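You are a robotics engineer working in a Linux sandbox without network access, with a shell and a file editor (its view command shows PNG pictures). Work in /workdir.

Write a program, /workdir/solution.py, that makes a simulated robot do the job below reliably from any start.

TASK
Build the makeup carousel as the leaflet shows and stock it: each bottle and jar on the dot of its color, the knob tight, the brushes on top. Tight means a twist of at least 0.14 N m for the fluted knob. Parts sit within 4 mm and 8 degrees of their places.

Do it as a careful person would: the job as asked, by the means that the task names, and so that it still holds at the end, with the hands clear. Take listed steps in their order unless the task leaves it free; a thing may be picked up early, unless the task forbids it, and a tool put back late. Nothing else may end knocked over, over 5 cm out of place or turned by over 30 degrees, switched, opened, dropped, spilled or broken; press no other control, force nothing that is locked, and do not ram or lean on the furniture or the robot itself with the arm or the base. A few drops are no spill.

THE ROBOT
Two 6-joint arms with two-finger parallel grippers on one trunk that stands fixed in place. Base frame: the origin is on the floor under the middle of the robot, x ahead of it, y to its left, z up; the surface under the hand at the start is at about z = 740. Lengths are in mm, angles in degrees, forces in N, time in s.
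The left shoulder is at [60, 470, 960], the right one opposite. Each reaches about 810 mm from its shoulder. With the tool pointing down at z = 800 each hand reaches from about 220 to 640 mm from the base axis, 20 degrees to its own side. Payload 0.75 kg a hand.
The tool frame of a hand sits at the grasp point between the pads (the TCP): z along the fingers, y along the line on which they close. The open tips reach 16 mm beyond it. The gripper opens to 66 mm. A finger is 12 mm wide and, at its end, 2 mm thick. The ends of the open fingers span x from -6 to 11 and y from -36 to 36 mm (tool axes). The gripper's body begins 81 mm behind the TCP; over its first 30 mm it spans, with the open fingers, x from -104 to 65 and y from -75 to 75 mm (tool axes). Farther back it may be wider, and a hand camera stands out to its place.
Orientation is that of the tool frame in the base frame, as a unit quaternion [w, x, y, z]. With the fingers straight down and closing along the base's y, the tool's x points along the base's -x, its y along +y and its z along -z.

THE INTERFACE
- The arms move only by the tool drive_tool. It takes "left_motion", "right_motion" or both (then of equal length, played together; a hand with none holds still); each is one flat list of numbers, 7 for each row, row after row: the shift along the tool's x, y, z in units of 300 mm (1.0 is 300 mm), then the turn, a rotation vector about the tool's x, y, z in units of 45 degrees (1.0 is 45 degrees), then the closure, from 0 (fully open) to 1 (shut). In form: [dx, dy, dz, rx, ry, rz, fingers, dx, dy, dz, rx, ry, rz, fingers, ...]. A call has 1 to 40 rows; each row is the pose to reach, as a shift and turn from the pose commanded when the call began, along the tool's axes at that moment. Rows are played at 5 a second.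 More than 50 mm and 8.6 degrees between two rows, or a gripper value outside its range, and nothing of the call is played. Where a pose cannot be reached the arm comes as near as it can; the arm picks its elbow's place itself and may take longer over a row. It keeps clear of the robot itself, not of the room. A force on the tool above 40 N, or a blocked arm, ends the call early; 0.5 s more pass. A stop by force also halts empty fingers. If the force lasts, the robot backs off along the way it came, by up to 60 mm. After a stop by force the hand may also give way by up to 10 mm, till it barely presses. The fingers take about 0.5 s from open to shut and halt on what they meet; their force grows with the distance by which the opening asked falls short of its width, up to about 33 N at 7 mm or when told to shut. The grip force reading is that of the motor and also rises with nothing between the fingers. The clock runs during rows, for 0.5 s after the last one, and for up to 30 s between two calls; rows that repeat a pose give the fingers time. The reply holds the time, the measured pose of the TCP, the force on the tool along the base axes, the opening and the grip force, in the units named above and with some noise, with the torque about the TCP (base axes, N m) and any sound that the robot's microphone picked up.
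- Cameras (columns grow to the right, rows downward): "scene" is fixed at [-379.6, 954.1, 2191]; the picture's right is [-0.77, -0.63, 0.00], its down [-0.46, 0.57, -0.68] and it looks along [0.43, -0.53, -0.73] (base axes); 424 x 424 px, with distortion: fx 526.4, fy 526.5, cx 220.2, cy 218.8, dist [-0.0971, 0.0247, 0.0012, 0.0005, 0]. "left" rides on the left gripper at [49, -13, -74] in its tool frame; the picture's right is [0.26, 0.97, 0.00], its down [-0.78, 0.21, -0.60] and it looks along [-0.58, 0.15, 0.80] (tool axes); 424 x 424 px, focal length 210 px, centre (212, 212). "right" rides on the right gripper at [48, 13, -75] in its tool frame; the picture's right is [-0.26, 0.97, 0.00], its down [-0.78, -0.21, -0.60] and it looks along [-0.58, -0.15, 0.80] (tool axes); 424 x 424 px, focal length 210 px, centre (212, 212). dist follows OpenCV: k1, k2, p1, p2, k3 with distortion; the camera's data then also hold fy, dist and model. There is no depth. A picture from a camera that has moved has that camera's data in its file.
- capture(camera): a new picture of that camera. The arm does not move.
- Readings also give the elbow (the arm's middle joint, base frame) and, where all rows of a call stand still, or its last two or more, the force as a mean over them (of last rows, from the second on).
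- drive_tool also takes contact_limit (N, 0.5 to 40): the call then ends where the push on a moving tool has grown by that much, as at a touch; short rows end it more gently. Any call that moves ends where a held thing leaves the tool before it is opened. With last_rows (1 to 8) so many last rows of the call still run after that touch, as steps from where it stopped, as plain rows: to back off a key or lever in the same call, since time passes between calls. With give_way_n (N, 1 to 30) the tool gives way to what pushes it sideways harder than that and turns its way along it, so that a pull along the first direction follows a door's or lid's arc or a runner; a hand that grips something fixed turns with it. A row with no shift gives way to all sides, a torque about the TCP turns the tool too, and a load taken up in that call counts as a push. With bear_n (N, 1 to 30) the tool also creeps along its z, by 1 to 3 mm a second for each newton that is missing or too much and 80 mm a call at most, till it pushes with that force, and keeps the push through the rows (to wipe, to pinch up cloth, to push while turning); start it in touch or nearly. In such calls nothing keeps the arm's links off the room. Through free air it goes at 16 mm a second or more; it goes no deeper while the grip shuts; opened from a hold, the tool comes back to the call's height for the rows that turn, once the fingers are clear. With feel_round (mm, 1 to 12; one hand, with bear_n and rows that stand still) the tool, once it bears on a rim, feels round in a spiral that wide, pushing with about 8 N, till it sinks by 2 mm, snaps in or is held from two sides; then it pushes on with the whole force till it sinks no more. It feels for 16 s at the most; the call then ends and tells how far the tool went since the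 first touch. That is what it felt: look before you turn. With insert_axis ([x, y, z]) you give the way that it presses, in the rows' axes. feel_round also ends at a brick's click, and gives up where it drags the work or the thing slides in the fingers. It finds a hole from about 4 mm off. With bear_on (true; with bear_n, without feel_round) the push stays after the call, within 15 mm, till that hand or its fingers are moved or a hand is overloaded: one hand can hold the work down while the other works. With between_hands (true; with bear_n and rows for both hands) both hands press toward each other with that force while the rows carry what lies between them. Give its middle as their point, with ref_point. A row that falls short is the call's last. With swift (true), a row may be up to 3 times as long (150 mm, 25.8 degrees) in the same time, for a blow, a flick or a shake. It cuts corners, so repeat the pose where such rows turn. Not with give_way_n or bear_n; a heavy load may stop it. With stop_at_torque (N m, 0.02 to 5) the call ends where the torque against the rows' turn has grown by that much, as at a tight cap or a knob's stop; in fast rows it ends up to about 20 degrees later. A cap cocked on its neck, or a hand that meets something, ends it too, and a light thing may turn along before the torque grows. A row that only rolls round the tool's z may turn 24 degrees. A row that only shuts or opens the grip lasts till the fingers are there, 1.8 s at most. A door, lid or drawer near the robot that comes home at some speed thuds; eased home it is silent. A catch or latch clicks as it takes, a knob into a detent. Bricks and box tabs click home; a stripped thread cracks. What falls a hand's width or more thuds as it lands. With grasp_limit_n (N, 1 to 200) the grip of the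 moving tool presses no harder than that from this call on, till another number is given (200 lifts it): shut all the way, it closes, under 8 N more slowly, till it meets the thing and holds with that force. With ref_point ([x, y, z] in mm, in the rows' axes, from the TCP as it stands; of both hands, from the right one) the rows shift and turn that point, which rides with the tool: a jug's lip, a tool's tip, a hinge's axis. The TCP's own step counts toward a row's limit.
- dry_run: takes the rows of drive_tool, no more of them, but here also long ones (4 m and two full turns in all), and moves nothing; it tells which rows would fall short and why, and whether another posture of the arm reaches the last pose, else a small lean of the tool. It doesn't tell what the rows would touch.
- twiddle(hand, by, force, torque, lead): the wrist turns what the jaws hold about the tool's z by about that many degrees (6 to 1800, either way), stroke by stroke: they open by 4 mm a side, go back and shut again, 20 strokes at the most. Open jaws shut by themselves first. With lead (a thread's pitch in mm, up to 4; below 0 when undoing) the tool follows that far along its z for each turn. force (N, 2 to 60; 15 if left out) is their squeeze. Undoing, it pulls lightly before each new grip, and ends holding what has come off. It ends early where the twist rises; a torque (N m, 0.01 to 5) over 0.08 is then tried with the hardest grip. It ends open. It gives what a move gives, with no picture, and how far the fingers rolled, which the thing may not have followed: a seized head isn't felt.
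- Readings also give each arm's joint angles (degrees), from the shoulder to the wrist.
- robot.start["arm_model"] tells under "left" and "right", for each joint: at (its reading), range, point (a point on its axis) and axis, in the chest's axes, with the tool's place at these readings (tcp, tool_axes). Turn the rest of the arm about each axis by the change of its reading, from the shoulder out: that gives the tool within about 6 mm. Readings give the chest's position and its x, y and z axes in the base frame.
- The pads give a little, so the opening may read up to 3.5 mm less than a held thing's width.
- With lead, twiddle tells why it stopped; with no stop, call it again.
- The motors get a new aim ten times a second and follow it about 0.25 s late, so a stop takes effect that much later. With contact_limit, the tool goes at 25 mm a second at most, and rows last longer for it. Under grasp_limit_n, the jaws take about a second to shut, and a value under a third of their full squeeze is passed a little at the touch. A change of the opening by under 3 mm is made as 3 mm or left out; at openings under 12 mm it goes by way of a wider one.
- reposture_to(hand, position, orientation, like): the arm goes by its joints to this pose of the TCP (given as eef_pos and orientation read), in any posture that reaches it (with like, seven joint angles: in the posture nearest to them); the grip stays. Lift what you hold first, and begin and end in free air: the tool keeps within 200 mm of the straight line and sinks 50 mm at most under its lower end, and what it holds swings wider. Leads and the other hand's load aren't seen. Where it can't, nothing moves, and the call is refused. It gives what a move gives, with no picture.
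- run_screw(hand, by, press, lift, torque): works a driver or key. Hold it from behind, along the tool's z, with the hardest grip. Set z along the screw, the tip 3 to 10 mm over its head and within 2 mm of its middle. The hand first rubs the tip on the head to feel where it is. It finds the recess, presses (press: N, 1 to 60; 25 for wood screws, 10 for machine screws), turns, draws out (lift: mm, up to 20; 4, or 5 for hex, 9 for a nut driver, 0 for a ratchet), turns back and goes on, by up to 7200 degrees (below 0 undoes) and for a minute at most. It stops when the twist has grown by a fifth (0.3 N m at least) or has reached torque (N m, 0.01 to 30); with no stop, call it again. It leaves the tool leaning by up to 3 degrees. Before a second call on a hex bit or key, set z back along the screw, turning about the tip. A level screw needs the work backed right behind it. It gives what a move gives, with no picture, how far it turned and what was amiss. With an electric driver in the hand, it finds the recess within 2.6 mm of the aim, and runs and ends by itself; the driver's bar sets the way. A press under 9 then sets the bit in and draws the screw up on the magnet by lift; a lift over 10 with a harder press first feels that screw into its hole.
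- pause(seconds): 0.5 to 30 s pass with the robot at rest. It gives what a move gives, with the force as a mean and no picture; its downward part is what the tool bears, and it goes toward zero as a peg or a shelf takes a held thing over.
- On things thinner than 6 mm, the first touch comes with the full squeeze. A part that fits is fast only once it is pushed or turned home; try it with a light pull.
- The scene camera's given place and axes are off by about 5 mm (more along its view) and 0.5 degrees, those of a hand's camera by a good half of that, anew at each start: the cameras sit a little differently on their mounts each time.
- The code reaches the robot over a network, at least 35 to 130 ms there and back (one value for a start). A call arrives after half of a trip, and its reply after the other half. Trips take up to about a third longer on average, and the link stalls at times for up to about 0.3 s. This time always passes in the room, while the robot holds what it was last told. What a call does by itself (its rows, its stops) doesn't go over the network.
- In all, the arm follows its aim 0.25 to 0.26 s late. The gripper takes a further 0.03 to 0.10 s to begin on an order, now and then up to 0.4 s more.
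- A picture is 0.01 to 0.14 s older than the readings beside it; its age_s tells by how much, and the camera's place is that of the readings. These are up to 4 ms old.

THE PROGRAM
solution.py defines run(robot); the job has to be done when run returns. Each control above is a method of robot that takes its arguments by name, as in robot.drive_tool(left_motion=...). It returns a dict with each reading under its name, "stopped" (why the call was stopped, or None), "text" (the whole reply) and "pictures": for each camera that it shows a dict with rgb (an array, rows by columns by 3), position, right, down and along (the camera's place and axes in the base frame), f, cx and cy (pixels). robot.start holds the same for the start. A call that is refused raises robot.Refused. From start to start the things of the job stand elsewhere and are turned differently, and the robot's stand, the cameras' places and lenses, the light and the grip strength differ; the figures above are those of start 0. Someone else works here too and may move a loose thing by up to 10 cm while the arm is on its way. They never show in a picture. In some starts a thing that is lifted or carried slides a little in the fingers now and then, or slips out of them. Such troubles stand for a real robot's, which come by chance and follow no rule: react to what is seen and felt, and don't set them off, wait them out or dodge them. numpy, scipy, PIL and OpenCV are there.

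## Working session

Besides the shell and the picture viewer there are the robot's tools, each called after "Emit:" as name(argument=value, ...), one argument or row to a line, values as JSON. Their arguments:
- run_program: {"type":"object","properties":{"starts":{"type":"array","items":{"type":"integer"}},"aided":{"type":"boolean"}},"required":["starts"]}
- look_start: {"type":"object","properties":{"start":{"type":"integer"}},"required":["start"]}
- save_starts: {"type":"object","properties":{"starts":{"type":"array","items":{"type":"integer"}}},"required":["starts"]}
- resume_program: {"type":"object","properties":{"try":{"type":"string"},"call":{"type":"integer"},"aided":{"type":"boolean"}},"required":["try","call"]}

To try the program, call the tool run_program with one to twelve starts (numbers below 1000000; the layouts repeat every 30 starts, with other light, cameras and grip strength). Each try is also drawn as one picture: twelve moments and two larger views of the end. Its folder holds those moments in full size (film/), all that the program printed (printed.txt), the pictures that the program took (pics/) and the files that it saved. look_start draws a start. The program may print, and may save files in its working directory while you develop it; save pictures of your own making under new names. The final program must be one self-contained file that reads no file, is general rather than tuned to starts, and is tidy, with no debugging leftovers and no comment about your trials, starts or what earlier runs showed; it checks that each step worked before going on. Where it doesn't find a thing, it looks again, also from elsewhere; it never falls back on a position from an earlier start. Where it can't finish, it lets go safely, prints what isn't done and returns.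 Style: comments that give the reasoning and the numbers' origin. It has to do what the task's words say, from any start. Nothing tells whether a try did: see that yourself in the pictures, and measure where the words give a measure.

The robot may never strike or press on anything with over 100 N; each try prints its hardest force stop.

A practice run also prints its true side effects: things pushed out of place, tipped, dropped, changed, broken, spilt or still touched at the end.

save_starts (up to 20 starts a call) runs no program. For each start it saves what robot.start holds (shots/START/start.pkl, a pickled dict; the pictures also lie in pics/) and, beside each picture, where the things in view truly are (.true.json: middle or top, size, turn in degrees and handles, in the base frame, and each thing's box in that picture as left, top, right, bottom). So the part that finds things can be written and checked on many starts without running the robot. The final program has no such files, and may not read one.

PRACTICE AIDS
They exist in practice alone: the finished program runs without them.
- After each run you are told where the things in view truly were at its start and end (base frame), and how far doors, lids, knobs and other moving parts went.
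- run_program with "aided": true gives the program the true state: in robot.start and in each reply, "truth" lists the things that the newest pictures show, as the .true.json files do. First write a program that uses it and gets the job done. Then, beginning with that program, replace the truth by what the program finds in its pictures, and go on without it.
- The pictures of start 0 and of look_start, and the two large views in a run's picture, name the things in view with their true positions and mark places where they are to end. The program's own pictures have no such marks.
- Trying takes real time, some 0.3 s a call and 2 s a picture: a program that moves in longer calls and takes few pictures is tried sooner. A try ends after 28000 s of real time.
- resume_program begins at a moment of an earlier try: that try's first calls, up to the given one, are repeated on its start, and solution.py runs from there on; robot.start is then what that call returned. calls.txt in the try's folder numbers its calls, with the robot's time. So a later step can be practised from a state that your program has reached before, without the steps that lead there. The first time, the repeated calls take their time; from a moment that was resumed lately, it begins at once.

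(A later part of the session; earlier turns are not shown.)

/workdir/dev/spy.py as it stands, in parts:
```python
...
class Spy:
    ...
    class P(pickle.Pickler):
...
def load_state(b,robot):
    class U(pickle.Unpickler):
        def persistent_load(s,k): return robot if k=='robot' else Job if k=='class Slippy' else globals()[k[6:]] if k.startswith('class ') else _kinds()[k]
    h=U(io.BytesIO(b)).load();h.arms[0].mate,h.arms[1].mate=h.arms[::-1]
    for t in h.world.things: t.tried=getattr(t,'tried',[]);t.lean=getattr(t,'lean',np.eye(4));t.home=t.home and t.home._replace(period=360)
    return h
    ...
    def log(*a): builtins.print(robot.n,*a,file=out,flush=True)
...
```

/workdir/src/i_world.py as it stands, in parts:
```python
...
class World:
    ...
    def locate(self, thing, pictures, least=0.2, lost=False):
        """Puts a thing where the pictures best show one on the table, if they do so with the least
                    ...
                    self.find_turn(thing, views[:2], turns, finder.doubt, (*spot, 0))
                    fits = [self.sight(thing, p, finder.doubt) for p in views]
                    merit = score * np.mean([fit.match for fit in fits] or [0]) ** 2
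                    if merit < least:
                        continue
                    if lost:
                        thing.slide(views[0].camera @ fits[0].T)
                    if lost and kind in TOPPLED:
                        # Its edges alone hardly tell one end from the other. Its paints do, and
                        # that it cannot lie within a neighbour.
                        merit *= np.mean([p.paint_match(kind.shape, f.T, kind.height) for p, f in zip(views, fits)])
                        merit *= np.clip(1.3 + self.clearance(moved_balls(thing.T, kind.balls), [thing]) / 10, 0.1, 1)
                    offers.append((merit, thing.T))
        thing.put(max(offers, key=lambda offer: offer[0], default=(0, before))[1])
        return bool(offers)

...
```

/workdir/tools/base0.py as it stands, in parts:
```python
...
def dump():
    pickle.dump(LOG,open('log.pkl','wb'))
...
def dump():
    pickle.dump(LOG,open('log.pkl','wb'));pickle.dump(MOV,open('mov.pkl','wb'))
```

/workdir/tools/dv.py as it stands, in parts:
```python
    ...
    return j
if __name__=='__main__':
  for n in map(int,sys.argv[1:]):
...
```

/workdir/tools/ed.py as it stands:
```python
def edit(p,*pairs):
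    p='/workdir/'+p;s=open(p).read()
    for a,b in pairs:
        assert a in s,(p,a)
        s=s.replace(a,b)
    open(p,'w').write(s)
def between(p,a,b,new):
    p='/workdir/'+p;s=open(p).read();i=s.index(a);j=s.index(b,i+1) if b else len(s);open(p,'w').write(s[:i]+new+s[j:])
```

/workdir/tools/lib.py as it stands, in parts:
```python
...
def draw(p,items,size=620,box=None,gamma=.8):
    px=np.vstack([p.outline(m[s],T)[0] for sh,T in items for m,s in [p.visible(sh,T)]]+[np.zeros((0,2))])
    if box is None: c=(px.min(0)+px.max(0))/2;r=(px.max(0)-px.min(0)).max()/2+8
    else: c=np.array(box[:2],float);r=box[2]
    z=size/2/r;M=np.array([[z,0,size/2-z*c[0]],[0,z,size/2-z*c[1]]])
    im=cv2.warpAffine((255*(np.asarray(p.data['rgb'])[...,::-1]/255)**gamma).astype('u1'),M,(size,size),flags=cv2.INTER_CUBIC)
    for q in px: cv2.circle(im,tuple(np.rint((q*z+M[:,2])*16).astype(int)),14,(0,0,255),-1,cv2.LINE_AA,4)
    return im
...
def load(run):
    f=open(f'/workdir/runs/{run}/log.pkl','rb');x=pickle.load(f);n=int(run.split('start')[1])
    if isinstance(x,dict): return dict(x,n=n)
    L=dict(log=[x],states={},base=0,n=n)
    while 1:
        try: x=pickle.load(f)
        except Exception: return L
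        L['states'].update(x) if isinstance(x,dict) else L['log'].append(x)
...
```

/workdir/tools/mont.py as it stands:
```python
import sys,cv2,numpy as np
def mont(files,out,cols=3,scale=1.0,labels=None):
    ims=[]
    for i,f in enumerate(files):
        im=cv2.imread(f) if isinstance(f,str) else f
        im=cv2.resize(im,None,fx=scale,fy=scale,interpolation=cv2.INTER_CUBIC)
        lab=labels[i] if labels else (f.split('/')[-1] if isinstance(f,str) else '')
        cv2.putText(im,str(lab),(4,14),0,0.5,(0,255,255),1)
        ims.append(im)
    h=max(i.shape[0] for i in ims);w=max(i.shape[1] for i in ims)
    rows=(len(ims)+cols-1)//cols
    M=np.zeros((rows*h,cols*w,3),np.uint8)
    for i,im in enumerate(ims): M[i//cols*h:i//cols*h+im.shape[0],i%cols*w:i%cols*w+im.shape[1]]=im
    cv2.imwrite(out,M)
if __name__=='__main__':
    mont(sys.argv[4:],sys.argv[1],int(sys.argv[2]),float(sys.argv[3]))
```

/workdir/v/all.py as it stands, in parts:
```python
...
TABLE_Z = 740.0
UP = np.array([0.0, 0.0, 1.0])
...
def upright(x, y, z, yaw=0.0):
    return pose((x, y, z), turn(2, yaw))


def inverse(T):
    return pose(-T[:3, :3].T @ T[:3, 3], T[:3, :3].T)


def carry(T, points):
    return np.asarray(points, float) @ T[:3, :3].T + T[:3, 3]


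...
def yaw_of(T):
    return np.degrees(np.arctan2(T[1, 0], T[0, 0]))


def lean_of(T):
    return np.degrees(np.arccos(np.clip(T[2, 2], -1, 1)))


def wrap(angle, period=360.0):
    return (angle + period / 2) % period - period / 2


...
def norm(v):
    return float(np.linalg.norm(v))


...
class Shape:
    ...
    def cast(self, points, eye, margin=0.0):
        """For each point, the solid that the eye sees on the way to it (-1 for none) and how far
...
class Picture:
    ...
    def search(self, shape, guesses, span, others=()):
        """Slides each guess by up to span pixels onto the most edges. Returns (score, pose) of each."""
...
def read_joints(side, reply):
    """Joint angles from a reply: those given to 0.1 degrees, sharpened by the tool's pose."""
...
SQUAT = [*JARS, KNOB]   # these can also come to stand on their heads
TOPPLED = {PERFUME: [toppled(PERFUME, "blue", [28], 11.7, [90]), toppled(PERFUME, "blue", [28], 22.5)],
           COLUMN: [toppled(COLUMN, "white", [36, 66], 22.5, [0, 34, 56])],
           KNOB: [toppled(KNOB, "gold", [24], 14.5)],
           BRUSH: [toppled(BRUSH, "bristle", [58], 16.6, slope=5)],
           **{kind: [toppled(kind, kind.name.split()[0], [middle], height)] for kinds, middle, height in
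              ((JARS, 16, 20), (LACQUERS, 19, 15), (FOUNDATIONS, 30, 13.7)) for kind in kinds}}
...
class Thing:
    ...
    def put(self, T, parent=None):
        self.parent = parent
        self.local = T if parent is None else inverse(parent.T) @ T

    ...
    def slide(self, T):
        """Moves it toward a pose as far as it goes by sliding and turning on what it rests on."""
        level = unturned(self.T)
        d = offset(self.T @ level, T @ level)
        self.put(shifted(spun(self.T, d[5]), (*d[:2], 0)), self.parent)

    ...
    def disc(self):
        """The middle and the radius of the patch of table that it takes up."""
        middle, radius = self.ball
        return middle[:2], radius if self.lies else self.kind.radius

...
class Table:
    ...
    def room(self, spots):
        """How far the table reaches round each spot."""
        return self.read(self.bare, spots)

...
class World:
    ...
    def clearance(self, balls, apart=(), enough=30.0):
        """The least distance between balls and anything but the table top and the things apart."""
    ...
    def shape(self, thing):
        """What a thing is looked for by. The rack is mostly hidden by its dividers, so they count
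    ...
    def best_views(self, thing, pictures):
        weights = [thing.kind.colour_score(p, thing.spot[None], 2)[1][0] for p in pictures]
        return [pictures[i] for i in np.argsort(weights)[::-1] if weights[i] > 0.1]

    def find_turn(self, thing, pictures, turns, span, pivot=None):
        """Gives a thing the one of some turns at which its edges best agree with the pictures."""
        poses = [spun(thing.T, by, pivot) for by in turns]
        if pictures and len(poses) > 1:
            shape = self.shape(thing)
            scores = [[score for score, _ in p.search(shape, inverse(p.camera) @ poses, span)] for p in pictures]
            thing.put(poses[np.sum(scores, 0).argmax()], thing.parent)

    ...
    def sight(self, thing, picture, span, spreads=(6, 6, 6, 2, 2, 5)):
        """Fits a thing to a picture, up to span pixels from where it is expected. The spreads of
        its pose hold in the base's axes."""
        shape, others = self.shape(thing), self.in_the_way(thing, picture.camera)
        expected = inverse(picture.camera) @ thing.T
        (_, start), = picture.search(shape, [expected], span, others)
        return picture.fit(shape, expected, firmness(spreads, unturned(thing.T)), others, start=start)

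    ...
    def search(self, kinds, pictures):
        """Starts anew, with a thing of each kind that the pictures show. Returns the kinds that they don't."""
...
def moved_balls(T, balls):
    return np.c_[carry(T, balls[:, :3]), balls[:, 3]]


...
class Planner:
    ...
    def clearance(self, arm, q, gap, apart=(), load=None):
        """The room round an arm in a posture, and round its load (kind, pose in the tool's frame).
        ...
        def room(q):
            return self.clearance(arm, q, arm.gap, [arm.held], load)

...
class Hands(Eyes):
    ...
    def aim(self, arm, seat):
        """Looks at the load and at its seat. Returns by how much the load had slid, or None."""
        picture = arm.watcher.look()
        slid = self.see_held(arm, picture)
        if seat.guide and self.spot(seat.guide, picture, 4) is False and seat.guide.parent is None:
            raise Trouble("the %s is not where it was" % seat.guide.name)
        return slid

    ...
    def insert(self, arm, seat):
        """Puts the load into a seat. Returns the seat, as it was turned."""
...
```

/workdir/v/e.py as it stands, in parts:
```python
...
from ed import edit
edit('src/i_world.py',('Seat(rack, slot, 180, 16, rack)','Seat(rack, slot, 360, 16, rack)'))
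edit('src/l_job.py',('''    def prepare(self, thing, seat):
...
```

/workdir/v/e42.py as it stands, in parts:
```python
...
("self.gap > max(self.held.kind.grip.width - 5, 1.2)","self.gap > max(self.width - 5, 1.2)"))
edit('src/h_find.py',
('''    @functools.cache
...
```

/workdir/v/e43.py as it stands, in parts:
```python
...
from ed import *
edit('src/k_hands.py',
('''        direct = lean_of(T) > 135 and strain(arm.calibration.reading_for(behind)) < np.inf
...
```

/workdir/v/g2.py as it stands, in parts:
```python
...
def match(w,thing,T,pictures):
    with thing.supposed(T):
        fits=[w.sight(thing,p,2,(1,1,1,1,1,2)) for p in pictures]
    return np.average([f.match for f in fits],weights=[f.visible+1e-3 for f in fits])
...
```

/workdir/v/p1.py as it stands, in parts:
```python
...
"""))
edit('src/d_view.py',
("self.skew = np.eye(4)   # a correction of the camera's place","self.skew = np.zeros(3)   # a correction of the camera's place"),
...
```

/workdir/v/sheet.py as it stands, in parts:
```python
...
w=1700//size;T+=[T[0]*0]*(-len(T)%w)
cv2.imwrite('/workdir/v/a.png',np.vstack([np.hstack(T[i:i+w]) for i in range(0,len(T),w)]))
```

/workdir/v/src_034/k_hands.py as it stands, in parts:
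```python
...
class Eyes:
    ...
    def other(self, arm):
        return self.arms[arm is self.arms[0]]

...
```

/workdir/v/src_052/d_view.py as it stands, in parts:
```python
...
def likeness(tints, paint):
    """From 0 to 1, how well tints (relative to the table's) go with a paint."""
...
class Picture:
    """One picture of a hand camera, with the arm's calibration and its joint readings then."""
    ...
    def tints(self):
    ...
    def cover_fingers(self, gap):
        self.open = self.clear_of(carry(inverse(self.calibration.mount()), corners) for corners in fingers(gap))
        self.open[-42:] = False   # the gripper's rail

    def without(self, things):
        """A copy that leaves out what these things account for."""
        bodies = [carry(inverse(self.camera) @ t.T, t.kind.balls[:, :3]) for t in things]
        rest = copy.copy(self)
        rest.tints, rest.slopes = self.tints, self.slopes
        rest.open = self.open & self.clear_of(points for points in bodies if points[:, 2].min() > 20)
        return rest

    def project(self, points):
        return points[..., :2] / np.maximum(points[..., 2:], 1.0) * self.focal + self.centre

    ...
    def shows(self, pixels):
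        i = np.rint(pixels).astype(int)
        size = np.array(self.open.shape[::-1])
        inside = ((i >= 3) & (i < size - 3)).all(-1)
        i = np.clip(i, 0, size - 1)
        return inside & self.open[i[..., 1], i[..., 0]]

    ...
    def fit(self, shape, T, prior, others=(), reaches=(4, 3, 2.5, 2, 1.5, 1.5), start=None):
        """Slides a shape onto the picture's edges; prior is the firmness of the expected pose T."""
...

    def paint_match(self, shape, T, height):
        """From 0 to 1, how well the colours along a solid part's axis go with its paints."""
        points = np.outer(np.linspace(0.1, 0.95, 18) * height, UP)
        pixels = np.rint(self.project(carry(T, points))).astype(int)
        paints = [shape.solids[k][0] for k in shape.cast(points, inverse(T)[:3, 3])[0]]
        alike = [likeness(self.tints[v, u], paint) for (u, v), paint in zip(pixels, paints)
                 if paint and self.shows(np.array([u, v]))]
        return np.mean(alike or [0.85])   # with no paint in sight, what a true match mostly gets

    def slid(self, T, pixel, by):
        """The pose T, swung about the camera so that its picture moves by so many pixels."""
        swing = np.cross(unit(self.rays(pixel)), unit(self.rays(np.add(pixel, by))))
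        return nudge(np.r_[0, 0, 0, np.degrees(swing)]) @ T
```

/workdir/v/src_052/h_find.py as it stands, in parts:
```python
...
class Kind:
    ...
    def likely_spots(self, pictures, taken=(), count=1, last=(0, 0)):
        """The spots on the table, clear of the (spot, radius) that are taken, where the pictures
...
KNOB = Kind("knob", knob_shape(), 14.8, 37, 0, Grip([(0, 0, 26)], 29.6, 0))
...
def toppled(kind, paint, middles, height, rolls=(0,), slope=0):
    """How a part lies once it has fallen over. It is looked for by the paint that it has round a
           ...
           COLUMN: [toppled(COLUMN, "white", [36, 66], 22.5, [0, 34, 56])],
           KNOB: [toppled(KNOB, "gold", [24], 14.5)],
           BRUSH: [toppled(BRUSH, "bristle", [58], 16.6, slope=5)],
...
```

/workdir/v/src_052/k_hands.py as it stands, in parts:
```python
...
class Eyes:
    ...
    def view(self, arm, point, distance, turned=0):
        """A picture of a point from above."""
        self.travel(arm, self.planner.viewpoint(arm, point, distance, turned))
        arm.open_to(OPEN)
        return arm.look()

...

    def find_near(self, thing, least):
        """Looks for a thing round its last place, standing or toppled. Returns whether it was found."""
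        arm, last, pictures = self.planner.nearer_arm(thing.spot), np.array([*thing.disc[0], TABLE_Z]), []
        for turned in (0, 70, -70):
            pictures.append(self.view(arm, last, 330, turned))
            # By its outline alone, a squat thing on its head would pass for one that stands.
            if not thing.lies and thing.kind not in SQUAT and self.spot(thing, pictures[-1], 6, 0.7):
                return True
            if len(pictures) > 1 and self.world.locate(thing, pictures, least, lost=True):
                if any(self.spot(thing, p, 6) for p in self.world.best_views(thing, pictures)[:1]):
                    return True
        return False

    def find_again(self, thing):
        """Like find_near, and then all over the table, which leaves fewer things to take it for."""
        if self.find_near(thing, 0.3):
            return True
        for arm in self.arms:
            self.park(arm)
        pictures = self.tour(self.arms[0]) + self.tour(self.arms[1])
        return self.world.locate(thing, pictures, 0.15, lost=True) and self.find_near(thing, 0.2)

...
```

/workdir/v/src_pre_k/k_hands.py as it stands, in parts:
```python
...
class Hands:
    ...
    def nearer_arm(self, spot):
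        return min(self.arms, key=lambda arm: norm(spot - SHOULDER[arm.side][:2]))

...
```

```bash
cd /workdir; cp -r src v/src_052b 2>/dev/null; cat tools/ed.py; cat tools/build.py; cat dev/spy.py; ls dev tools; cat dev/drop.py | head -80
```

```text
def edit(p,*pairs):
    p='/workdir/'+p;s=open(p).read()
    for a,b in pairs:
        assert a in s,(p,a)
        s=s.replace(a,b)
    open(p,'w').write(s)
def between(p,a,b,new):
    p='/workdir/'+p;s=open(p).read();i=s.index(a);j=s.index(b,i+1) if b else len(s);open(p,'w').write(s[:i]+new+s[j:])
import sys,glob,re
src=''.join(open(f).read() for f in sorted(glob.glob('/workdir/src/*.py')))
if len(sys.argv)==1:
    src=re.sub(r'(?m)^ *self\.(log|mark|seen)\(.*\)\n','',src)
for f in sys.argv[1:]: src+='\n\n'+open('/workdir/dev/spy.py').read()+'\n\n'+open(f'/workdir/dev/{f}.py').read()
open('/workdir/solution.py','w').write(src);compile(src,'solution.py','exec');print(len(src.splitlines()),'lines')
import pickle, time, io, os, sys
np.set_printoptions(linewidth=200,suppress=True,precision=2)
class Spy:
    def __init__(s,robot):
        s._r=robot;s.start=robot.start;s.Refused=robot.Refused;s.n=0;s.f=open('log.pkl','wb');s.put(('start',{},robot.start))
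    def put(s,x): pickle.dump(x,s.f);s.f.flush()
    def __getattr__(s,name):
        f=getattr(s._r,name)
        def call(**kw):
            r=f(**kw);s.n+=1;s.put((name,kw,r));return r
        return call
def _kinds():
    return {('%s%d'%(k.name,k is EMPTY_RACK)):k for k in KIT+[DIVIDER,EMPTY_RACK]}
def save_state(obj,robot):
    class P(pickle.Pickler):
        def persistent_id(s,o):
            if o is robot: return 'robot'
            if isinstance(o,Kind): return '%s%d'%(o.name,o is EMPTY_RACK)
            if isinstance(o,type) and globals().get(o.__name__) is o and o.__module__==Kind.__module__: return 'class '+o.__name__
    f=io.BytesIO();P(f).dump(obj);return f.getvalue()
def load_state(b,robot):
    class U(pickle.Unpickler):
        def persistent_load(s,k): return robot if k=='robot' else Job if k=='class Slippy' else globals()[k[6:]] if k.startswith('class ') else _kinds()[k]
    h=U(io.BytesIO(b)).load();h.arms[0].mate,h.arms[1].mate=h.arms[::-1]
    for t in h.world.things: t.tried=getattr(t,'tried',[]);t.lean=getattr(t,'lean',np.eye(4));t.home=t.home and t.home._replace(period=360)
    return h
def harness(robot,body):
    import builtins,traceback,resource
    robot=Spy(robot);t0=time.time();count=collections.Counter();out=open('log.txt','w');said=[]
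    def log(*a): builtins.print(robot.n,*a,file=out,flush=True)
    def say(*a): log('SAY',*a);said.append(' '.join(map(str,(robot.n,*a))))
    globals()['print']=say
    Eyes.log=lambda s,*a:log(*a)
    def mark(s,k):
        count[k]+=1;k+=str(count[k]);robot.put({k:(robot.n,save_state(s,robot))})
        log('MARK',k,round(time.time()-t0),round(time.process_time()),resource.getrusage(0).ru_maxrss//1000)
    Eyes.mark=mark
    def seen(s): robot.capture(camera='scene');s.mark('trouble')
    Eyes.seen=seen
    try: body(robot)
    except Exception as e: log(traceback.format_exc());said.append('END %r %s'%(e,[f.name for f in traceback.extract_tb(e.__traceback__)][2:]))
    builtins.print(*[s[:110] for s in said[-3:]],sep='\n')
dev:
body.py
crook.py
drop.py
e1.py
e2.py
e3.py
e4.py
e5.py
e6.py
e7.py
e8.py
full.py
knob.py
res.py
slip.py
spy.py
survey.py
sv.py

tools:
ba.py
base0.py
bench.py
build.py
c1.py
c2.py
c3.py
c4.py
c5.py
c6.py
c7.py
c8.py
cal16left.pkl
cal_008_start16.pkl
cal_008_start18.pkl
cut.py
dry.py
dv.py
ed.py
jumps.py
lg.sh
lib.py
lie.py
m_cal.py
m_cp.py
m_err.py
m_err2.py
m_parts.py
m_parts2.py
m_tt.py
maps.py
margins.py
mont.py
opt.py
p.py
rec.py
rp.py
rs.py
shapefit.py
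stats.py
t1.py
t10.py
t11.py
t12.py
t13.py
t14.py
t2.py
t3.py
t4.py
t5.py
t6.py
t7.py
t8.py
t9.py
tt.pkl
def tell(job,robot,thing):
    r=robot.capture(camera='scene');word=thing.name.split()[-1]
    job.log('TRUTH',[(t['centre'],t.get('tilt')) for t in r.get('truth') or [] if word in t['name'] and norm(np.subtract(t['centre'][:2],thing.spot))<220],'MODEL',thing.ball[0].round(),round(lean_of(thing.T)))
def let_fall(job,arm,h,tilt,rs):
    thing=arm.held;T=arm.T;depth=thing.depth(T);arm.line(raised(T,h),20);a=rs.uniform(0,6.28)
    if tilt: arm.line(arm.T@nudge((0,0,0,tilt*np.cos(a),tilt*np.sin(a),0)),20)
    arm.open_to(arm.gap+9);arm.held=None
    try: arm.line(raised(T,max(h+20,depth+12,85)),20)
    finally: arm.held=thing;arm.shut()
    if not arm.grips: raise Trouble('the %s slipped out of the fingers'%thing.name)
def run(robot):
    def body(robot):
        rs=np.random.RandomState(int(abs(np.asarray(robot.start['pictures']['scene']['rgb']).sum()))%10**6);done=set()
        class Slippy(Job):
            def pick(s,thing,plan):
                Job.pick(s,thing,plan)
                if thing.kind is DIVIDER and not done and rs.rand()<.2:
                    done.add(thing);h=rs.uniform(10,40);s.log('TEST drop',thing.name,round(h));let_fall(s,plan.arm,h,0,rs)
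        Slippy.__qualname__='Slippy';globals()['Slippy']=Slippy
        job=Slippy(robot);job.find_kit();job.mark('survey');w=job.world
        job.find_kit=tuple
        kinds=[LACQUERS[rs.randint(2)],FOUNDATIONS[rs.randint(2)],PERFUME,COLUMN,BRUSH,BRUSH]
        for kind in [KNOB,JARS[rs.randint(2)]]+[kinds[i] for i in rs.permutation(6)[:2]]:
            thing=w.all(kind)[rs.randint(len(w.all(kind)))];n=[0];h,tilt=rs.uniform(50,110),rs.uniform(10,25)+20*(kind in SQUAT)
            def step(thing):
                n[0]+=1
                if n[0]==1:
                    plan=job.planner.stowage(thing)[0];job.pick(thing,plan);let_fall(job,plan.arm,h,tilt,rs)
                tell(job,robot,thing);job.mark('found')
                for _ in range(3):
                    if thing.lies: job.stow(thing)
                if thing.lies: raise Trouble('still lies')
                if not job.spot(thing,job.view(job.planner.nearer_arm(thing.spot),thing.T[:3,3],260),8): raise Trouble('does not stand')
            job.log('TEST',thing.name,round(h),round(tilt));job.patience=40
            try: job.persist(step,thing);job.log('RESULT ok',thing.name,n[0])
            except Trouble as e:
                job.log('RESULT failed',thing.name,e)
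                for arm in job.arms:
                    if arm.held: job.release(arm,arm.held.T)
            tell(job,robot,thing);job.mark('tested')
        job.patience=12
        for phase in (job.build,job.leave):
            try: phase()
            except Trouble as trouble: print("Giving up: %s."%trouble)
        print("Not done: "+"; ".join(job.undone()) if job.undone() else "The carousel is built and stocked.")
    harness(robot,body)
```

```bash
cd /workdir; for r in runs/*/log.txt; do n=$(grep -c "TEST" $r); [ $n -gt 0 ] && echo -n "$(dirname $r | xargs basename):$n "; done; echo; grep -h "TEST\|RESULT\|TRUTH\|SAY" runs/044*/log.txt | head -70; cat dev/knob.py dev/slip.py; df -h /workdir | tail -1
```

```text
037_start0:7 037_start12:7 037_start21:7 037_start28:1 037_start3:7 037_start8:7 040_start61:2 040_start64:1 040_start69:1 040_start72:5 040_start75:4 040_start77:5 040_start84:3 040_start88:2 040_start89:1 040_start98:2 041_start61:2 041_start64:1 041_start69:2 041_start72:5 041_start75:3 041_start77:6 041_start84:2 041_start89:2 041_start98:4 042_start31:4 042_start36:5 042_start38:5 042_start43:4 042_start46:4 042_start49:5 042_start50:5 042_start52:4 042_start57:4 042_start58:4 046_start105:3 046_start113:4 046_start121:4 046_start124:1 046_start127:2 046_start128:4 
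1045 SAY The carousel is built and stocked.
1020 SAY The carousel is built and stocked.
74 SAY Try 1 with the teal jar: the teal jar is not where it was.
1021 SAY The carousel is built and stocked.
190 SAY Try 1 with the glide ring: the glide ring slipped out of the fingers.
247 SAY Try 1 with the turntable: the turntable slipped out of the fingers.
1020 SAY The carousel is built and stocked.
591 SAY Try 1 with the deck: the deck is not where it was.
988 SAY The carousel is built and stocked.
172 SAY Try 1 with the glide ring: the foot is not where it was.
1074 SAY The carousel is built and stocked.
991 SAY The carousel is built and stocked.
1062 SAY The carousel is built and stocked.
73 SAY Try 1 with the teal jar: the teal jar is not where it was.
1023 SAY The carousel is built and stocked.
249 SAY Try 1 with the purple lacquer: the purple lacquer slipped out of the fingers.
963 SAY The carousel is built and stocked.
def run(robot):
    robot=Spy(robot);states={};t0=time.time();count=collections.Counter()
    Hands.log=lambda s,*a:None
    def mark(s,k): count[k]+=1;k+=str(count[k]);states[k]=(robot.n,save_state(s,robot) if k[:2] not in ("on","ti") else None);print('MARK',k,robot.n,round(time.time()-t0))
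    Hands.mark=mark
    def text(r): return [l for l in r['text'].split('\n') if not l.startswith(('left','right','time','chest'))]
    Hands.seen=lambda s,a:None
    def knob_test(h,arm,other,seat):
        thing=arm.held;s=arm.side;deck=seat.host
        def roll(to,**kw):
            a=arm.aim.copy();b=a.copy();b[5]=to;n=1+int(abs(to-a[5])/7)
            ok=arm.play(list(np.linspace(a,b,n+1)[1:])+[b],**kw)
        def show(tag):
            r=arm.reply;other.note(r);tip=carry(inverse(seat.T)@arm.T,(0,0,0))
            print(robot.n,tag,'aim %.1f lag %.2f'%(arm.aim[5],arm.aim[5]-arm.q[5]),'tcp',tip,'gap',arm.gap,r[s+'_grip_force'],'F',r[s+'_force'],'Tz',r[s+'_torque'][2],'other',other.T[:2,3],r['stopped'] or '',text(r) or '',[(t['centre'],t['yaw'],t['tilt']) for t in r['truth'] if t['name']=='top deck'])
        def see():
            p=arm.look();h.spot(deck,p,3);fits=[]
            for z in (0,2,4,6,8,10,12):
                thing.put(raised(seat.T,z),deck);fits.append(h.world.sight(thing,p,0,(.5,.5,2,.5,.5,5)))
            f=max(fits,key=evidence);d=offset(seat.T,p.camera@f.T);print(robot.n,'   see',d[:5],round(f.match,2),[round(f.match,2) for f in fits]);return d[2]
        roll(-140);h.see_held(arm,arm.look())
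        seat=seat.turned(yaw_of(thing.T)-yaw_of(seat.T));at=lambda by:h.at(arm,seat,by)
        print('in hand',offset(np.diag([1,-1,-1,1]),thing.local));local=thing.local.copy();tip=local[:3,3]
        Hands.log=lambda s,*a:print(robot.n,*a)
        h.enter(arm,seat);Hands.log=lambda s,*a:None
        for z in (6,4,2,0,-2):
            arm.line(at(z),4,free=False);show('down %d %.1f'%(z,h.height(arm,seat)))
            if h.height(arm,seat)>z+2.5: break
        z=h.height(arm,seat);p=arm.look();h.see_held(arm,p);print('seen in hand',thing.local[:3,3],tip);h.mark('on')
        arm.play([arm.aim],grasp_limit_n=12);arm.held=None;tight=False
        for stroke in range(9):
            for a in range(-100,141,40):
                roll(a);show('turn')
                if arm.aim[5]-arm.q[5]>1.0: tight=True;break
            if tight: break
            arm.open_to(42);show('open');zs=[see()];roll(0);zs.append(see());roll(-140);zs.append(see());zs=[np.clip(np.median(zs),z-4,z+1)];z=zs[0]
            T=raised(seat.T,np.median(zs))@pose(tip*(0,0,1),np.diag([1.,-1,-1]));T=T@upright(0,0,0,offset(T,arm.T)[5])
            arm.settle(T,(0,0,8),(.8,.8,1,1,1,5),3);arm.open_to(0);show('shut')
        h.mark('tight')
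        for i in range(6): roll(arm.aim[5]+1);show('on')
        for i in range(3): roll(arm.aim[5]+4);show('on')
        roll(arm.q[5]);show('rest');see()
        arm.play([arm.aim]*2,grasp_limit_n=200);show('hard')
        for i in range(14): roll(arm.aim[5]-1);show('back')
        roll(arm.aim[5]-20);show('back')
        for i in range(40):
            roll(arm.aim[5]+(2 if arm.aim[5]-arm.q[5]<2 else 3));show('again')
            if arm.aim[5]>165: break
        roll(arm.q[5]);show('rest');arm.open_to(42);see();roll(arm.aim[5]-140 if arm.aim[5]>0 else arm.aim[5]+140);see()
        arm.line(raised(arm.T,40),12);h.park(arm)
    Job.knob_test=knob_test
    h=self=Job(robot)
    try:
        pictures=self.survey();one,every=self.world.one,self.world.all
        foot, turntable, column, deck = one(FOOT), one(TURNTABLE), one(COLUMN), one(DECK)
        self.persist(self.place_foot, foot)
        self.fit_all(every(RING), [Seat(foot, upright(0, 0, 14), 0, 37, foot)])
        to=heading(SHOULDER["left"][:2] - foot.spot);yaw=to - 52 - yaw_of(foot.T)
        self.fit_all([turntable], [Seat(foot, upright(0, 0, 26, yaw), 90, 25, foot)])
        self.fit_all([column], [Seat(turntable, upright(0, 0, FLOOR), 90, 32, turntable)])
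        seat=min([Seat(turntable, upright(0, 0, 0, yaw) @ upright(60.5, 0, FLOOR), 360, 100, turntable) for yaw in range(0, 360, 90)],key=lambda s:abs(wrap(yaw_of(s.T)-to-38)))
        d=min(every(DIVIDER),key=lambda d:(self.planner.plan(d,seat) or [99])[0]);self.fit_all([d],[seat])
        self.fit_all([deck], [Seat(column, upright(0, 0, 102), 90, 5, turntable)])
        for t in every(DIVIDER):
            if t is not d: t.kind=Kind('x',DIVIDER.shape,44,100,360)
        try: self.screw_knob(one(KNOB))
        finally:
            for t in self.world.things:
                if t.kind.name=='x': t.kind=DIVIDER
    finally:
        robot.dump(states=states)
def run(robot):
    def body(robot):
        rs=np.random.RandomState(int(abs(np.asarray(robot.start['pictures']['scene']['rgb']).sum()))%10**6);done=set()
        class Slippy(Job):
            def pick(s,thing,plan):
                Job.pick(s,thing,plan);arm=plan.arm
                p={BRUSH:.2,DIVIDER:.25,KNOB:.4,COLUMN:.4,DECK:.3,FOOT:0}.get(thing.kind,.12)
                if thing not in done and rs.rand()<p:
                    done.add(thing);h=rs.uniform(10,40) if rs.rand()<.65 else rs.uniform(40,110)
                    s.log('TEST drop',thing.name,round(h),round(180-lean_of(plan.grasp)))
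                    T=arm.T;depth=thing.depth(T);arm.line(raised(T,h),20);arm.open_to(arm.gap+7);held,arm.held=arm.held,None
                    try: arm.line(raised(T,max(h+20,depth+12,85)),20)
                    finally: arm.held=held;arm.shut()
                    if not arm.grips: raise Trouble('the %s slipped out of the fingers'%thing.name)
        Slippy.__qualname__='Slippy';globals()['Slippy']=Slippy
        job=Slippy(robot)
        for phase in (job.build,job.leave):
            try: phase()
            except Trouble as trouble: print("Giving up: %s."%trouble)
        print("Not done: "+"; ".join(job.undone()) if job.undone() else "The carousel is built and stocked.")
    harness(robot,body)
/dev/vda        252G   23G   60G  28% /
```

```bash
cd /workdir; cat > tools/lost.py <<'E'
"""collects (state, thing, two pictures) of every search for a lost thing that can topple"""
from lib import *
import re,os
cases=[]
for r in sorted(glob.glob('/workdir/runs/0[34][0-9]_start*/log.txt')):
    run=r.split('/')[-2]
    if run<'040' : continue
    says=[(int(l.split()[0]),l) for l in open(r) if re.match(r'\d+ SAY Try',l)]
    says=[(n,re.search(r'with the (.*?):',l).group(1),l.strip()) for n,l in says]
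    says=[s for s in says if any(k.name==s[1] for k in TOPPLED) and re.search('slipped|missed|not where',s[2])]
    if not says: continue
    L=load(run)
    for n,name,l in says:
        st=[(k,v) for k,v in L['states'].items() if k.startswith('trouble') and 0<=v[0]-n<=2]
        if not st: continue
        last=L['log'][0][2];P=[];tr=None
        for i,(c,kw,rep) in enumerate(L['log']):
            if c=='capture' and kw['camera']!='scene':
                if i>n and len(P)<2: s=kw['camera'];P.append((s,rep['pictures'][s],read_joints(s,last),last[s+'_finger_gap']));tr=rep.get('truth')
            elif 'time' in rep and 'left_eef_pos' in rep: last=rep
        cases.append((run,n,name,st[0][1][1],P,tr))
print(len(cases),collections.Counter(c[2] for c in cases))
pickle.dump(cases,open('/workdir/v/lost.pkl','wb'))
E
cd tools; time python3 lost.py
```

```text
143 Counter({'knob': 47, 'brush': 26, 'column': 14, 'teal jar': 13, 'perfume': 9, 'red lacquer': 9, 'yellow jar': 8, 'brown foundation': 7, 'tan foundation': 6, 'purple lacquer': 4})
real	0m19.559s
user	0m5.706s
sys	0m2.828s
```

```bash
cd /workdir; python3 - <<'E'
import sys;sys.path.insert(0,'tools')
from ed import *
edit('src/d_view.py',('''    def slid(self, T, pixel, by):''','''    def patch_match(self, shape, T, height):
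        """From 0 to 1, how well a small part's silhouette agrees with the patch in which the table is hidden."""
        across = np.mgrid[-1:1:31j, -1:1:31j, 0:1].reshape(3, -1).T * (0.6 * height + 14)
        points = carry(T, UP * height / 2) + across
        pixels = self.project(points)
        points, (u, v) = points[self.shows(pixels)], np.rint(pixels[self.shows(pixels)]).astype(int).T
        inside = shape.cast(carry(inverse(T), 2 * points), inverse(T)[:3, 3])[0] >= 0
        hidden = likeness(self.tints[v, u], "table") < 0.5
        return ((inside & hidden).sum() + 1) / ((inside | hidden).sum() + 2)

    def slid(self, T, pixel, by):'''))
edit('src/h_find.py',('KNOB: [toppled(KNOB, "gold", [24], 14.5)],','KNOB: [toppled(KNOB, "gold", [24], 14.5), toppled(KNOB, "gold", [24], 15.2, slope=16.7)],'))
E
cat > tools/lost2.py <<'E'
from lib import *
from multiprocessing import Pool
cases=pickle.load(open('/workdir/v/lost.pkl','rb'))
def offers_of(self,thing,pictures,least=.1):
    kind, before, offers = thing.kind, thing.T, []
    others = [t for t in self.things if thing not in (t, t.parent)]
    taken = [(t.disc[0], t.kind.radius) for t in others if t.T[2, 3] < TABLE_Z + 30]
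    pictures = [p.without(others) for p in pictures]
    for finder, rests in [(kind, [np.eye(4)])] + TOPPLED.get(kind, []):
        turns = np.arange(0, max(kind.period, 1) if finder is kind else 90, min(6, 300 / kind.radius))
        spots = [(score, spot) for score, spot in finder.likely_spots(pictures, taken, 5, before[:2, 3]) if self.table.room(spot) > 12]
        for (score, spot), rest in itertools.product(spots, rests):
            if score > max(0.25, 0.6 * spots[0][0]):
                thing.put(upright(*spot, TABLE_Z) @ rest)
                views = self.best_views(thing, pictures)[:3]
                self.find_turn(thing, views[:2], turns, finder.doubt, (*spot, 0))
                fits = [self.sight(thing, p, finder.doubt) for p in views]
                match=np.mean([fit.match for fit in fits] or [0])
                if score*match**2 < least: continue
                thing.slide(views[0].camera @ fits[0].T)
                paint= np.mean([p.paint_match(kind.shape, f.T, kind.height) for p, f in zip(views, fits)])
                patch= np.mean([p.patch_match(kind.shape, f.T, kind.height) for p, f in zip(views, fits)])
                clear= np.clip(1.3 + self.clearance(moved_balls(thing.T, kind.balls), [thing]) / 10, 0.1, 1)
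                offers.append((score,match,paint,patch,clear,thing.T))
    return offers
def setup(c):
    run,n,name,st,P,tr=c
    h=load_state(st,None);cal={a.side:a.calibration for a in h.arms};ps=[]
    for s,d,q,gap in P: p=Picture(d,cal[s],q);p.cover_fingers(gap);ps.append(p)
    for a in h.arms:
        if a.held: a.held.put(upright(*a.held.spot,TABLE_Z,yaw_of(a.held.T)));a.held=None
    C=ps[0].camera;aim=C[:3,3]+C[:3,2]*(TABLE_Z-C[2,3])/C[2,2]
    T=[t for t in h.world.things if t.name==name and t.parent is None]
    return h,T and min(T,key=lambda t:norm(t.spot-aim[:2])),ps
def one(i):
    try:
        h,t,ps=setup(cases[i])
        return offers_of(h.world,t,ps) if t and len(ps)==2 else None
    except Exception as e: print(i,repr(e));return None
if __name__=='__main__':
    with Pool(2) as pool: R=pool.map(one,range(len(cases)),1)
    pickle.dump(R,open('/workdir/v/lost2.pkl','wb'))
E
cd tools; time python3 lost2.py
```

```text
real	4m47.840s
user	9m17.061s
sys	0m1.491s
```

```bash
cd /workdir/tools; cat > lost3.py <<'E'
from lost2 import *
R=pickle.load(open('/workdir/v/lost2.pkl','rb'))
old=lambda o:o[0]*o[1]**2*o[2]*o[4]
K=float(sys.argv[1])
new=lambda o:old(o)*o[3]**K
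ims=[];nd=0
for i,(c,r) in enumerate(zip(cases,R)):
    r=[o for o in r or [] if o[0]*o[1]**2>=.3]
    if not r: print(i,c[0],c[1],c[2],'none');continue
    a,b=max(r,key=old),max(r,key=new)
    diff=a[5][:3,2]@b[5][:3,2]<.85 or norm(a[5][:3,3]-b[5][:3,3])>12
    rivals=[o for o in r if o[5][:3,2]@b[5][:3,2]<.7]
    ro=max([old(o) for o in rivals],default=0)/old(b);rn=max([new(o) for o in rivals],default=0)/new(b)
    if diff or rn>.75:
        print(i,c[0],c[1],c[2],'DIFF' if diff else '',np.round(a[:5],2),round(lean_of(a[5])),np.round(b[:5],2),round(lean_of(b[5])),'rival old %.2f new %.2f'%(ro,rn))
        h,t,ps=setup(c)
        for o in (a,b):
            t.put(o[5]);f=h.world.sight(t,ps[0],4);ims.append(draw(ps[0],[(t.kind.shape,f.T)],210));cv2.putText(ims[-1],str(i),(3,14),0,.5,(0,0,255),1)
ims+=[ims[0]*0]*(-len(ims)%8)
cv2.imwrite('/workdir/v/a.png',np.vstack([np.hstack(ims[i:i+8]) for i in range(0,len(ims),8)]))
E
python3 lost3.py 2
```

```text
0 040_start61 283 teal jar none
1 040_start64 617 knob none
2 040_start64 630 knob none
3 040_start64 641 knob none
4 040_start64 656 knob none
5 040_start64 663 knob none
6 040_start72 105 column none
10 040_start75 88 knob none
11 040_start75 105 knob none
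12 040_start75 116 knob none
13 040_start75 122 knob none
14 040_start75 130 knob none
15 040_start75 145 knob none
16 040_start75 164 knob none
18 040_start75 451 perfume none
22 040_start77 88 red lacquer none
23 040_start77 289 column DIFF [0.73 0.94 0.99 0.55 0.65] 90 [0.73 0.96 0.93 0.93 0.65] 90 rival old 0.83 new 0.61
29 040_start88 362 perfume none
30 040_start89 410 column none
31 040_start98 177 knob none
33 040_start98 475 tan foundation none
34 040_start98 551 tan foundation none
59 041_start77 86 red lacquer none
83 042_start43 92 knob DIFF [0.7  0.75 0.85 0.6  1.  ] 180 [0.7  0.89 0.52 0.75 1.  ] 73 rival old 1.14 new 0.74
84 042_start43 114 knob DIFF [0.65 0.79 0.85 0.59 1.  ] 180 [0.62 0.9  0.63 0.76 1.  ] 73 rival old 1.08 new 0.66
88 042_start43 225 knob  [0.57 0.83 0.85 0.68 1.  ] 0 [0.57 0.83 0.85 0.68 1.  ] 0 rival old 0.80 new 0.85
94 042_start43 1610 brush none
95 042_start46 64 knob DIFF [0.56 0.9  0.85 0.44 0.87] 180 [0.69 0.72 0.48 0.69 1.  ] 0 rival old 2.02 new 0.84
103 042_start49 174 red lacquer none
112 042_start52 1544 brush none
113 042_start57 64 knob  [0.9  0.96 0.85 0.79 1.  ] 180 [0.9  0.96 0.85 0.79 1.  ] 180 rival old 0.68 new 0.83
117 042_start57 345 brush none
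118 042_start57 698 brush none
119 042_start57 1050 brush none
120 042_start57 1403 brush none
121 042_start57 1758 brush none
123 042_start57 2399 brush none
124 042_start57 2749 brush none
127 042_start58 184 brush none
129 042_start58 608 brush none
130 042_start58 963 brush none
```

View /workdir/v/a.png

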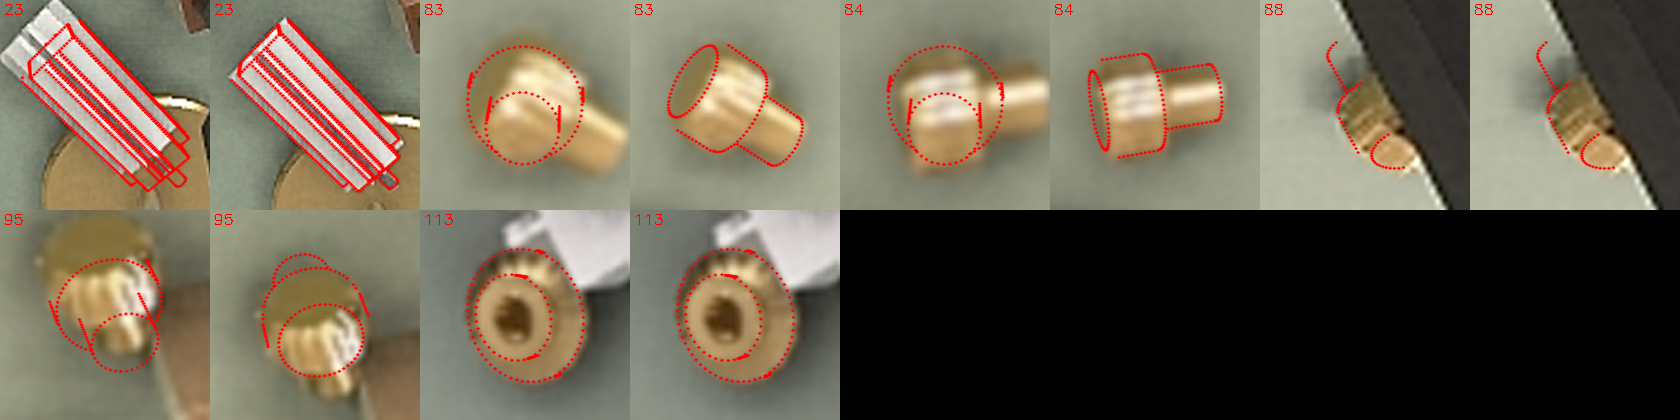

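```bash
cd /workdir; python3 - <<'E'
import sys;sys.path.insert(0,'tools')
from ed import *
edit('src/i_world.py',('''                        # Its edges alone hardly tell one end from the other. Its paints do, and
                        # that it cannot lie within a neighbour.
                        merit *= np.mean([p.paint_match(kind.shape, f.T, kind.height) for p, f in zip(views, fits)])
''','''                        # Its edges alone hardly tell one end from the other. Its silhouette and its
                        # paints do, and that it cannot lie within a neighbour.
                        merit *= np.mean([p.patch_match(kind, f.T) ** 2 * p.paint_match(kind, f.T)
                                          for p, f in zip(views, fits)])
'''))
between('src/d_view.py','    def paint_match(','    def slid(','''    def paint_match(self, kind, T):
        """From 0 to 1, how well the colours along a solid part's axis go with its paints."""
        points, paints = np.outer(np.linspace(0.1, 0.95, 18) * kind.height, UP), [s[0] for s in kind.shape.solids]
        if len(set(paints) - {None}) < 2:   # it is the same at both ends
            return 1.0
        pixels = np.rint(self.project(carry(T, points))).astype(int)
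        solids = kind.shape.cast(points, inverse(T)[:3, 3])[0]
        alike = [likeness(self.tints[v, u], paints[k]) for (u, v), k in zip(pixels, solids)
                 if paints[k] and self.shows(np.array([u, v]))]
        return np.mean(alike or [0.85])   # with no paint in sight, what a true match mostly gets

    def patch_match(self, kind, T):
        """From 0 to 1, how well a part's silhouette agrees with the patch of the table that is hidden."""
        across = np.mgrid[-1:1:31j, -1:1:31j, 0:1].reshape(3, -1).T * (0.6 * kind.height + 14)
        points = carry(T, UP * kind.height / 2) + across
        points = points[self.shows(self.project(points))]
        u, v = np.rint(self.project(points)).astype(int).T
        inside = kind.shape.cast(carry(inverse(T), 2 * points), inverse(T)[:3, 3])[0] >= 0
        hidden = likeness(self.tints[v, u], "table") < 0.5
        return ((inside & hidden).sum() + 1) / ((inside | hidden).sum() + 2)

''')
between('src/k_hands.py','    def find_near(','    def find_again(','''    def find_near(self, thing, least):
        """Looks for a thing round its last place, standing or toppled. Returns whether it was found."""
        arm, pictures, found = self.planner.nearer_arm(thing.spot), [], False
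        for turned in (0, 70, -70):
            # The last look is a close one, and after a failed try the views are not the same again.
            turned += wrap(137.5 * len(thing.tried)) / 5
            pictures.append(self.view(arm, np.array([*thing.disc[0], TABLE_Z]), 240 if found else 330, turned))
            # By its outline alone, a squat thing on its head would pass for one that stands.
            if not thing.lies and thing.kind not in SQUAT and self.spot(thing, pictures[-1], 6, 0.7):
                return True
            if len(pictures) > 1:
                found = self.world.locate(thing, pictures, least, lost=True) or found
        return found and any(self.spot(thing, p, 6) for p in self.world.best_views(thing, pictures)[:2])

''')
E
grep -n "def jar_shape" -A16 src/c_parts.py; python3 v/k140.py; cat runs/052_start149/printed.txt; ls runs/052_start149/pics | grep png | sort -n | tail -50 | tr '\n' ' '
```

```text
57:def jar_shape(paint):
58-    s = Shape()
59-    s.barrel(paint, 19.9, 3, 29)
60-    s.circle(19.9, 3, paint)
61-    s.circle(20.5, 29)
62-    s.barrel(None, 20.5, 29, 39.5)   # the lid's side mirrors whatever is near
63-    s.flank(20.5, 39.5, 19.5, 40.7)
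64-    s.solid("steel", prism(polygon(19.5), 39.5, 40.7))
65-    s.circle(19.5, 40.7)
66-    return s
67-
68-
69-def lacquer_shape(paint):
70-    s = Shape()
71-    s.barrel(paint, 15, 1, 37)
72-    s.circle(15, 1, paint)
73-    s.circle(15, 37)
748 True [323.1 144.2 748.3] [-0.88  0.37  0.29]
    748_left.png 0.84 [322.  141.7 748.3] [-0.88  0.39  0.29]
    752_left.png 0.83 [322.1 142.7 748.3] [-0.88  0.38  0.29]
    755_left.png 0.77 [322.3 141.9 748.3] [-0.88  0.38  0.29]
    758_left.png 0.83 [322.  141.4 748.2] [-0.88  0.38  0.29]
761 True [324.  144.2 748.3] [-0.89  0.37  0.29]
    761_left.png 0.76 [322.4 141.5 748.3] [-0.88  0.38  0.29]
    764_left.png 0.84 [322.4 142.9 748.3] [-0.88  0.37  0.29]
    766_left.png 0.87 [321.9 141.1 748.3] [-0.87  0.4   0.29]
769 True [323.5 142.5 748.3] [-0.86  0.41  0.29]
    769_left.png 0.8 [322.1 141.5 748.3] [-0.88  0.39  0.29]
    772_left.png 0.85 [322.3 141.9 748.3] [-0.88  0.39  0.29]
    776_left.png 0.87 [322.  141.2 748.3] [-0.87  0.4   0.29]
    778_left.png 0.81 [322.1 140.5 748.3] [-0.86  0.41  0.29]
787 True [329.3 143.4 748.3] [-0.73  0.62  0.29]
    787_left.png 0.96 [327.5 141.6 748.3] [-0.73  0.62  0.29]
    790_left.png 0.85 [327.5 142.  748.3] [-0.72  0.63  0.29]
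    793_left.png 0.87 [327.7 142.1 748.3] [-0.73  0.62  0.29]
    796_left.png 0.83 [328.  142.3 748.3] [-0.73  0.62  0.29]
806 True [322.7 147.4 754.5] [-0.8   0.59  0.  ]
    806_left.png 0.79 [321.  145.9 754.5] [-0.8   0.59 -0.  ]
    809_left.png 0.76 [320.2 144.9 754.5] [-0.79  0.61 -0.  ]
    813_left.png 0.87 [321.3 145.3 754.5] [-0.81  0.59 -0.  ]
    816_left.png 0.73 [321.3 145.9 754.5] [-0.81  0.59 -0.  ]
825 True [323.1 156.5 754.5] [-0.91  0.41  0.  ]
    825_left.png 0.71 [320.2 153.6 754.5] [-0.9   0.43 -0.  ]
    828_left.png 0.71 [320.2 154.7 754.5] [-0.92  0.39 -0.  ]
    831_left.png 0.88 [320.8 155.  754.5] [-0.92  0.39 -0.  ]
    833_left.png 0.76 [320.6 154.5 754.5] [-0.92  0.39 -0.  ]
Try 1 with the column: the left hand has come down on something.
Try 2 with the column: the column slipped out of the fingers.
Try 3 with the column: there was no way to move the column.
Try 4 with the column: the column is not where it was.
Try 5 with the column: there was no way to move the column.
Try 6 with the column: there was no way to move the column.
Try 7 with the column: there was no way to move the column.
Giving up: the column would not go into its place.
Not done: the deck is not in its place; the brush is not in its place; the brush is not in its place; the brush is not in its place; the brush is not in its place; the column is not in its place; the knob is not in its place; the divider is not in its place; the divider is not in its place; the divider is not in its place; the divider is not in its place; the knob is not tight.
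356_right.png 363_right.png 366_right.png 369_right.png 373_right.png 375_right.png 384_right.png 388_right.png 390_right.png 395_right.png 398_right.png 401_right.png 405_right.png 407_right.png 416_right.png 422_right.png 424_right.png 429_right.png 432_right.png 435_right.png 442_left.png 444_left.png 452_left.png 463_left.png 465_left.png 468_left.png 470_left.png 479_left.png 487_left.png 490_left.png 493_left.png 495_left.png 504_left.png 508_left.png 519_right.png 522_right.png 524_right.png 528_right.png 530_right.png 540_right.png 549_right.png 551_right.png 556_right.png 558_right.png 568_right.png 577_right.png 580_right.png 584_right.png 586_right.png 597_right.png 
```

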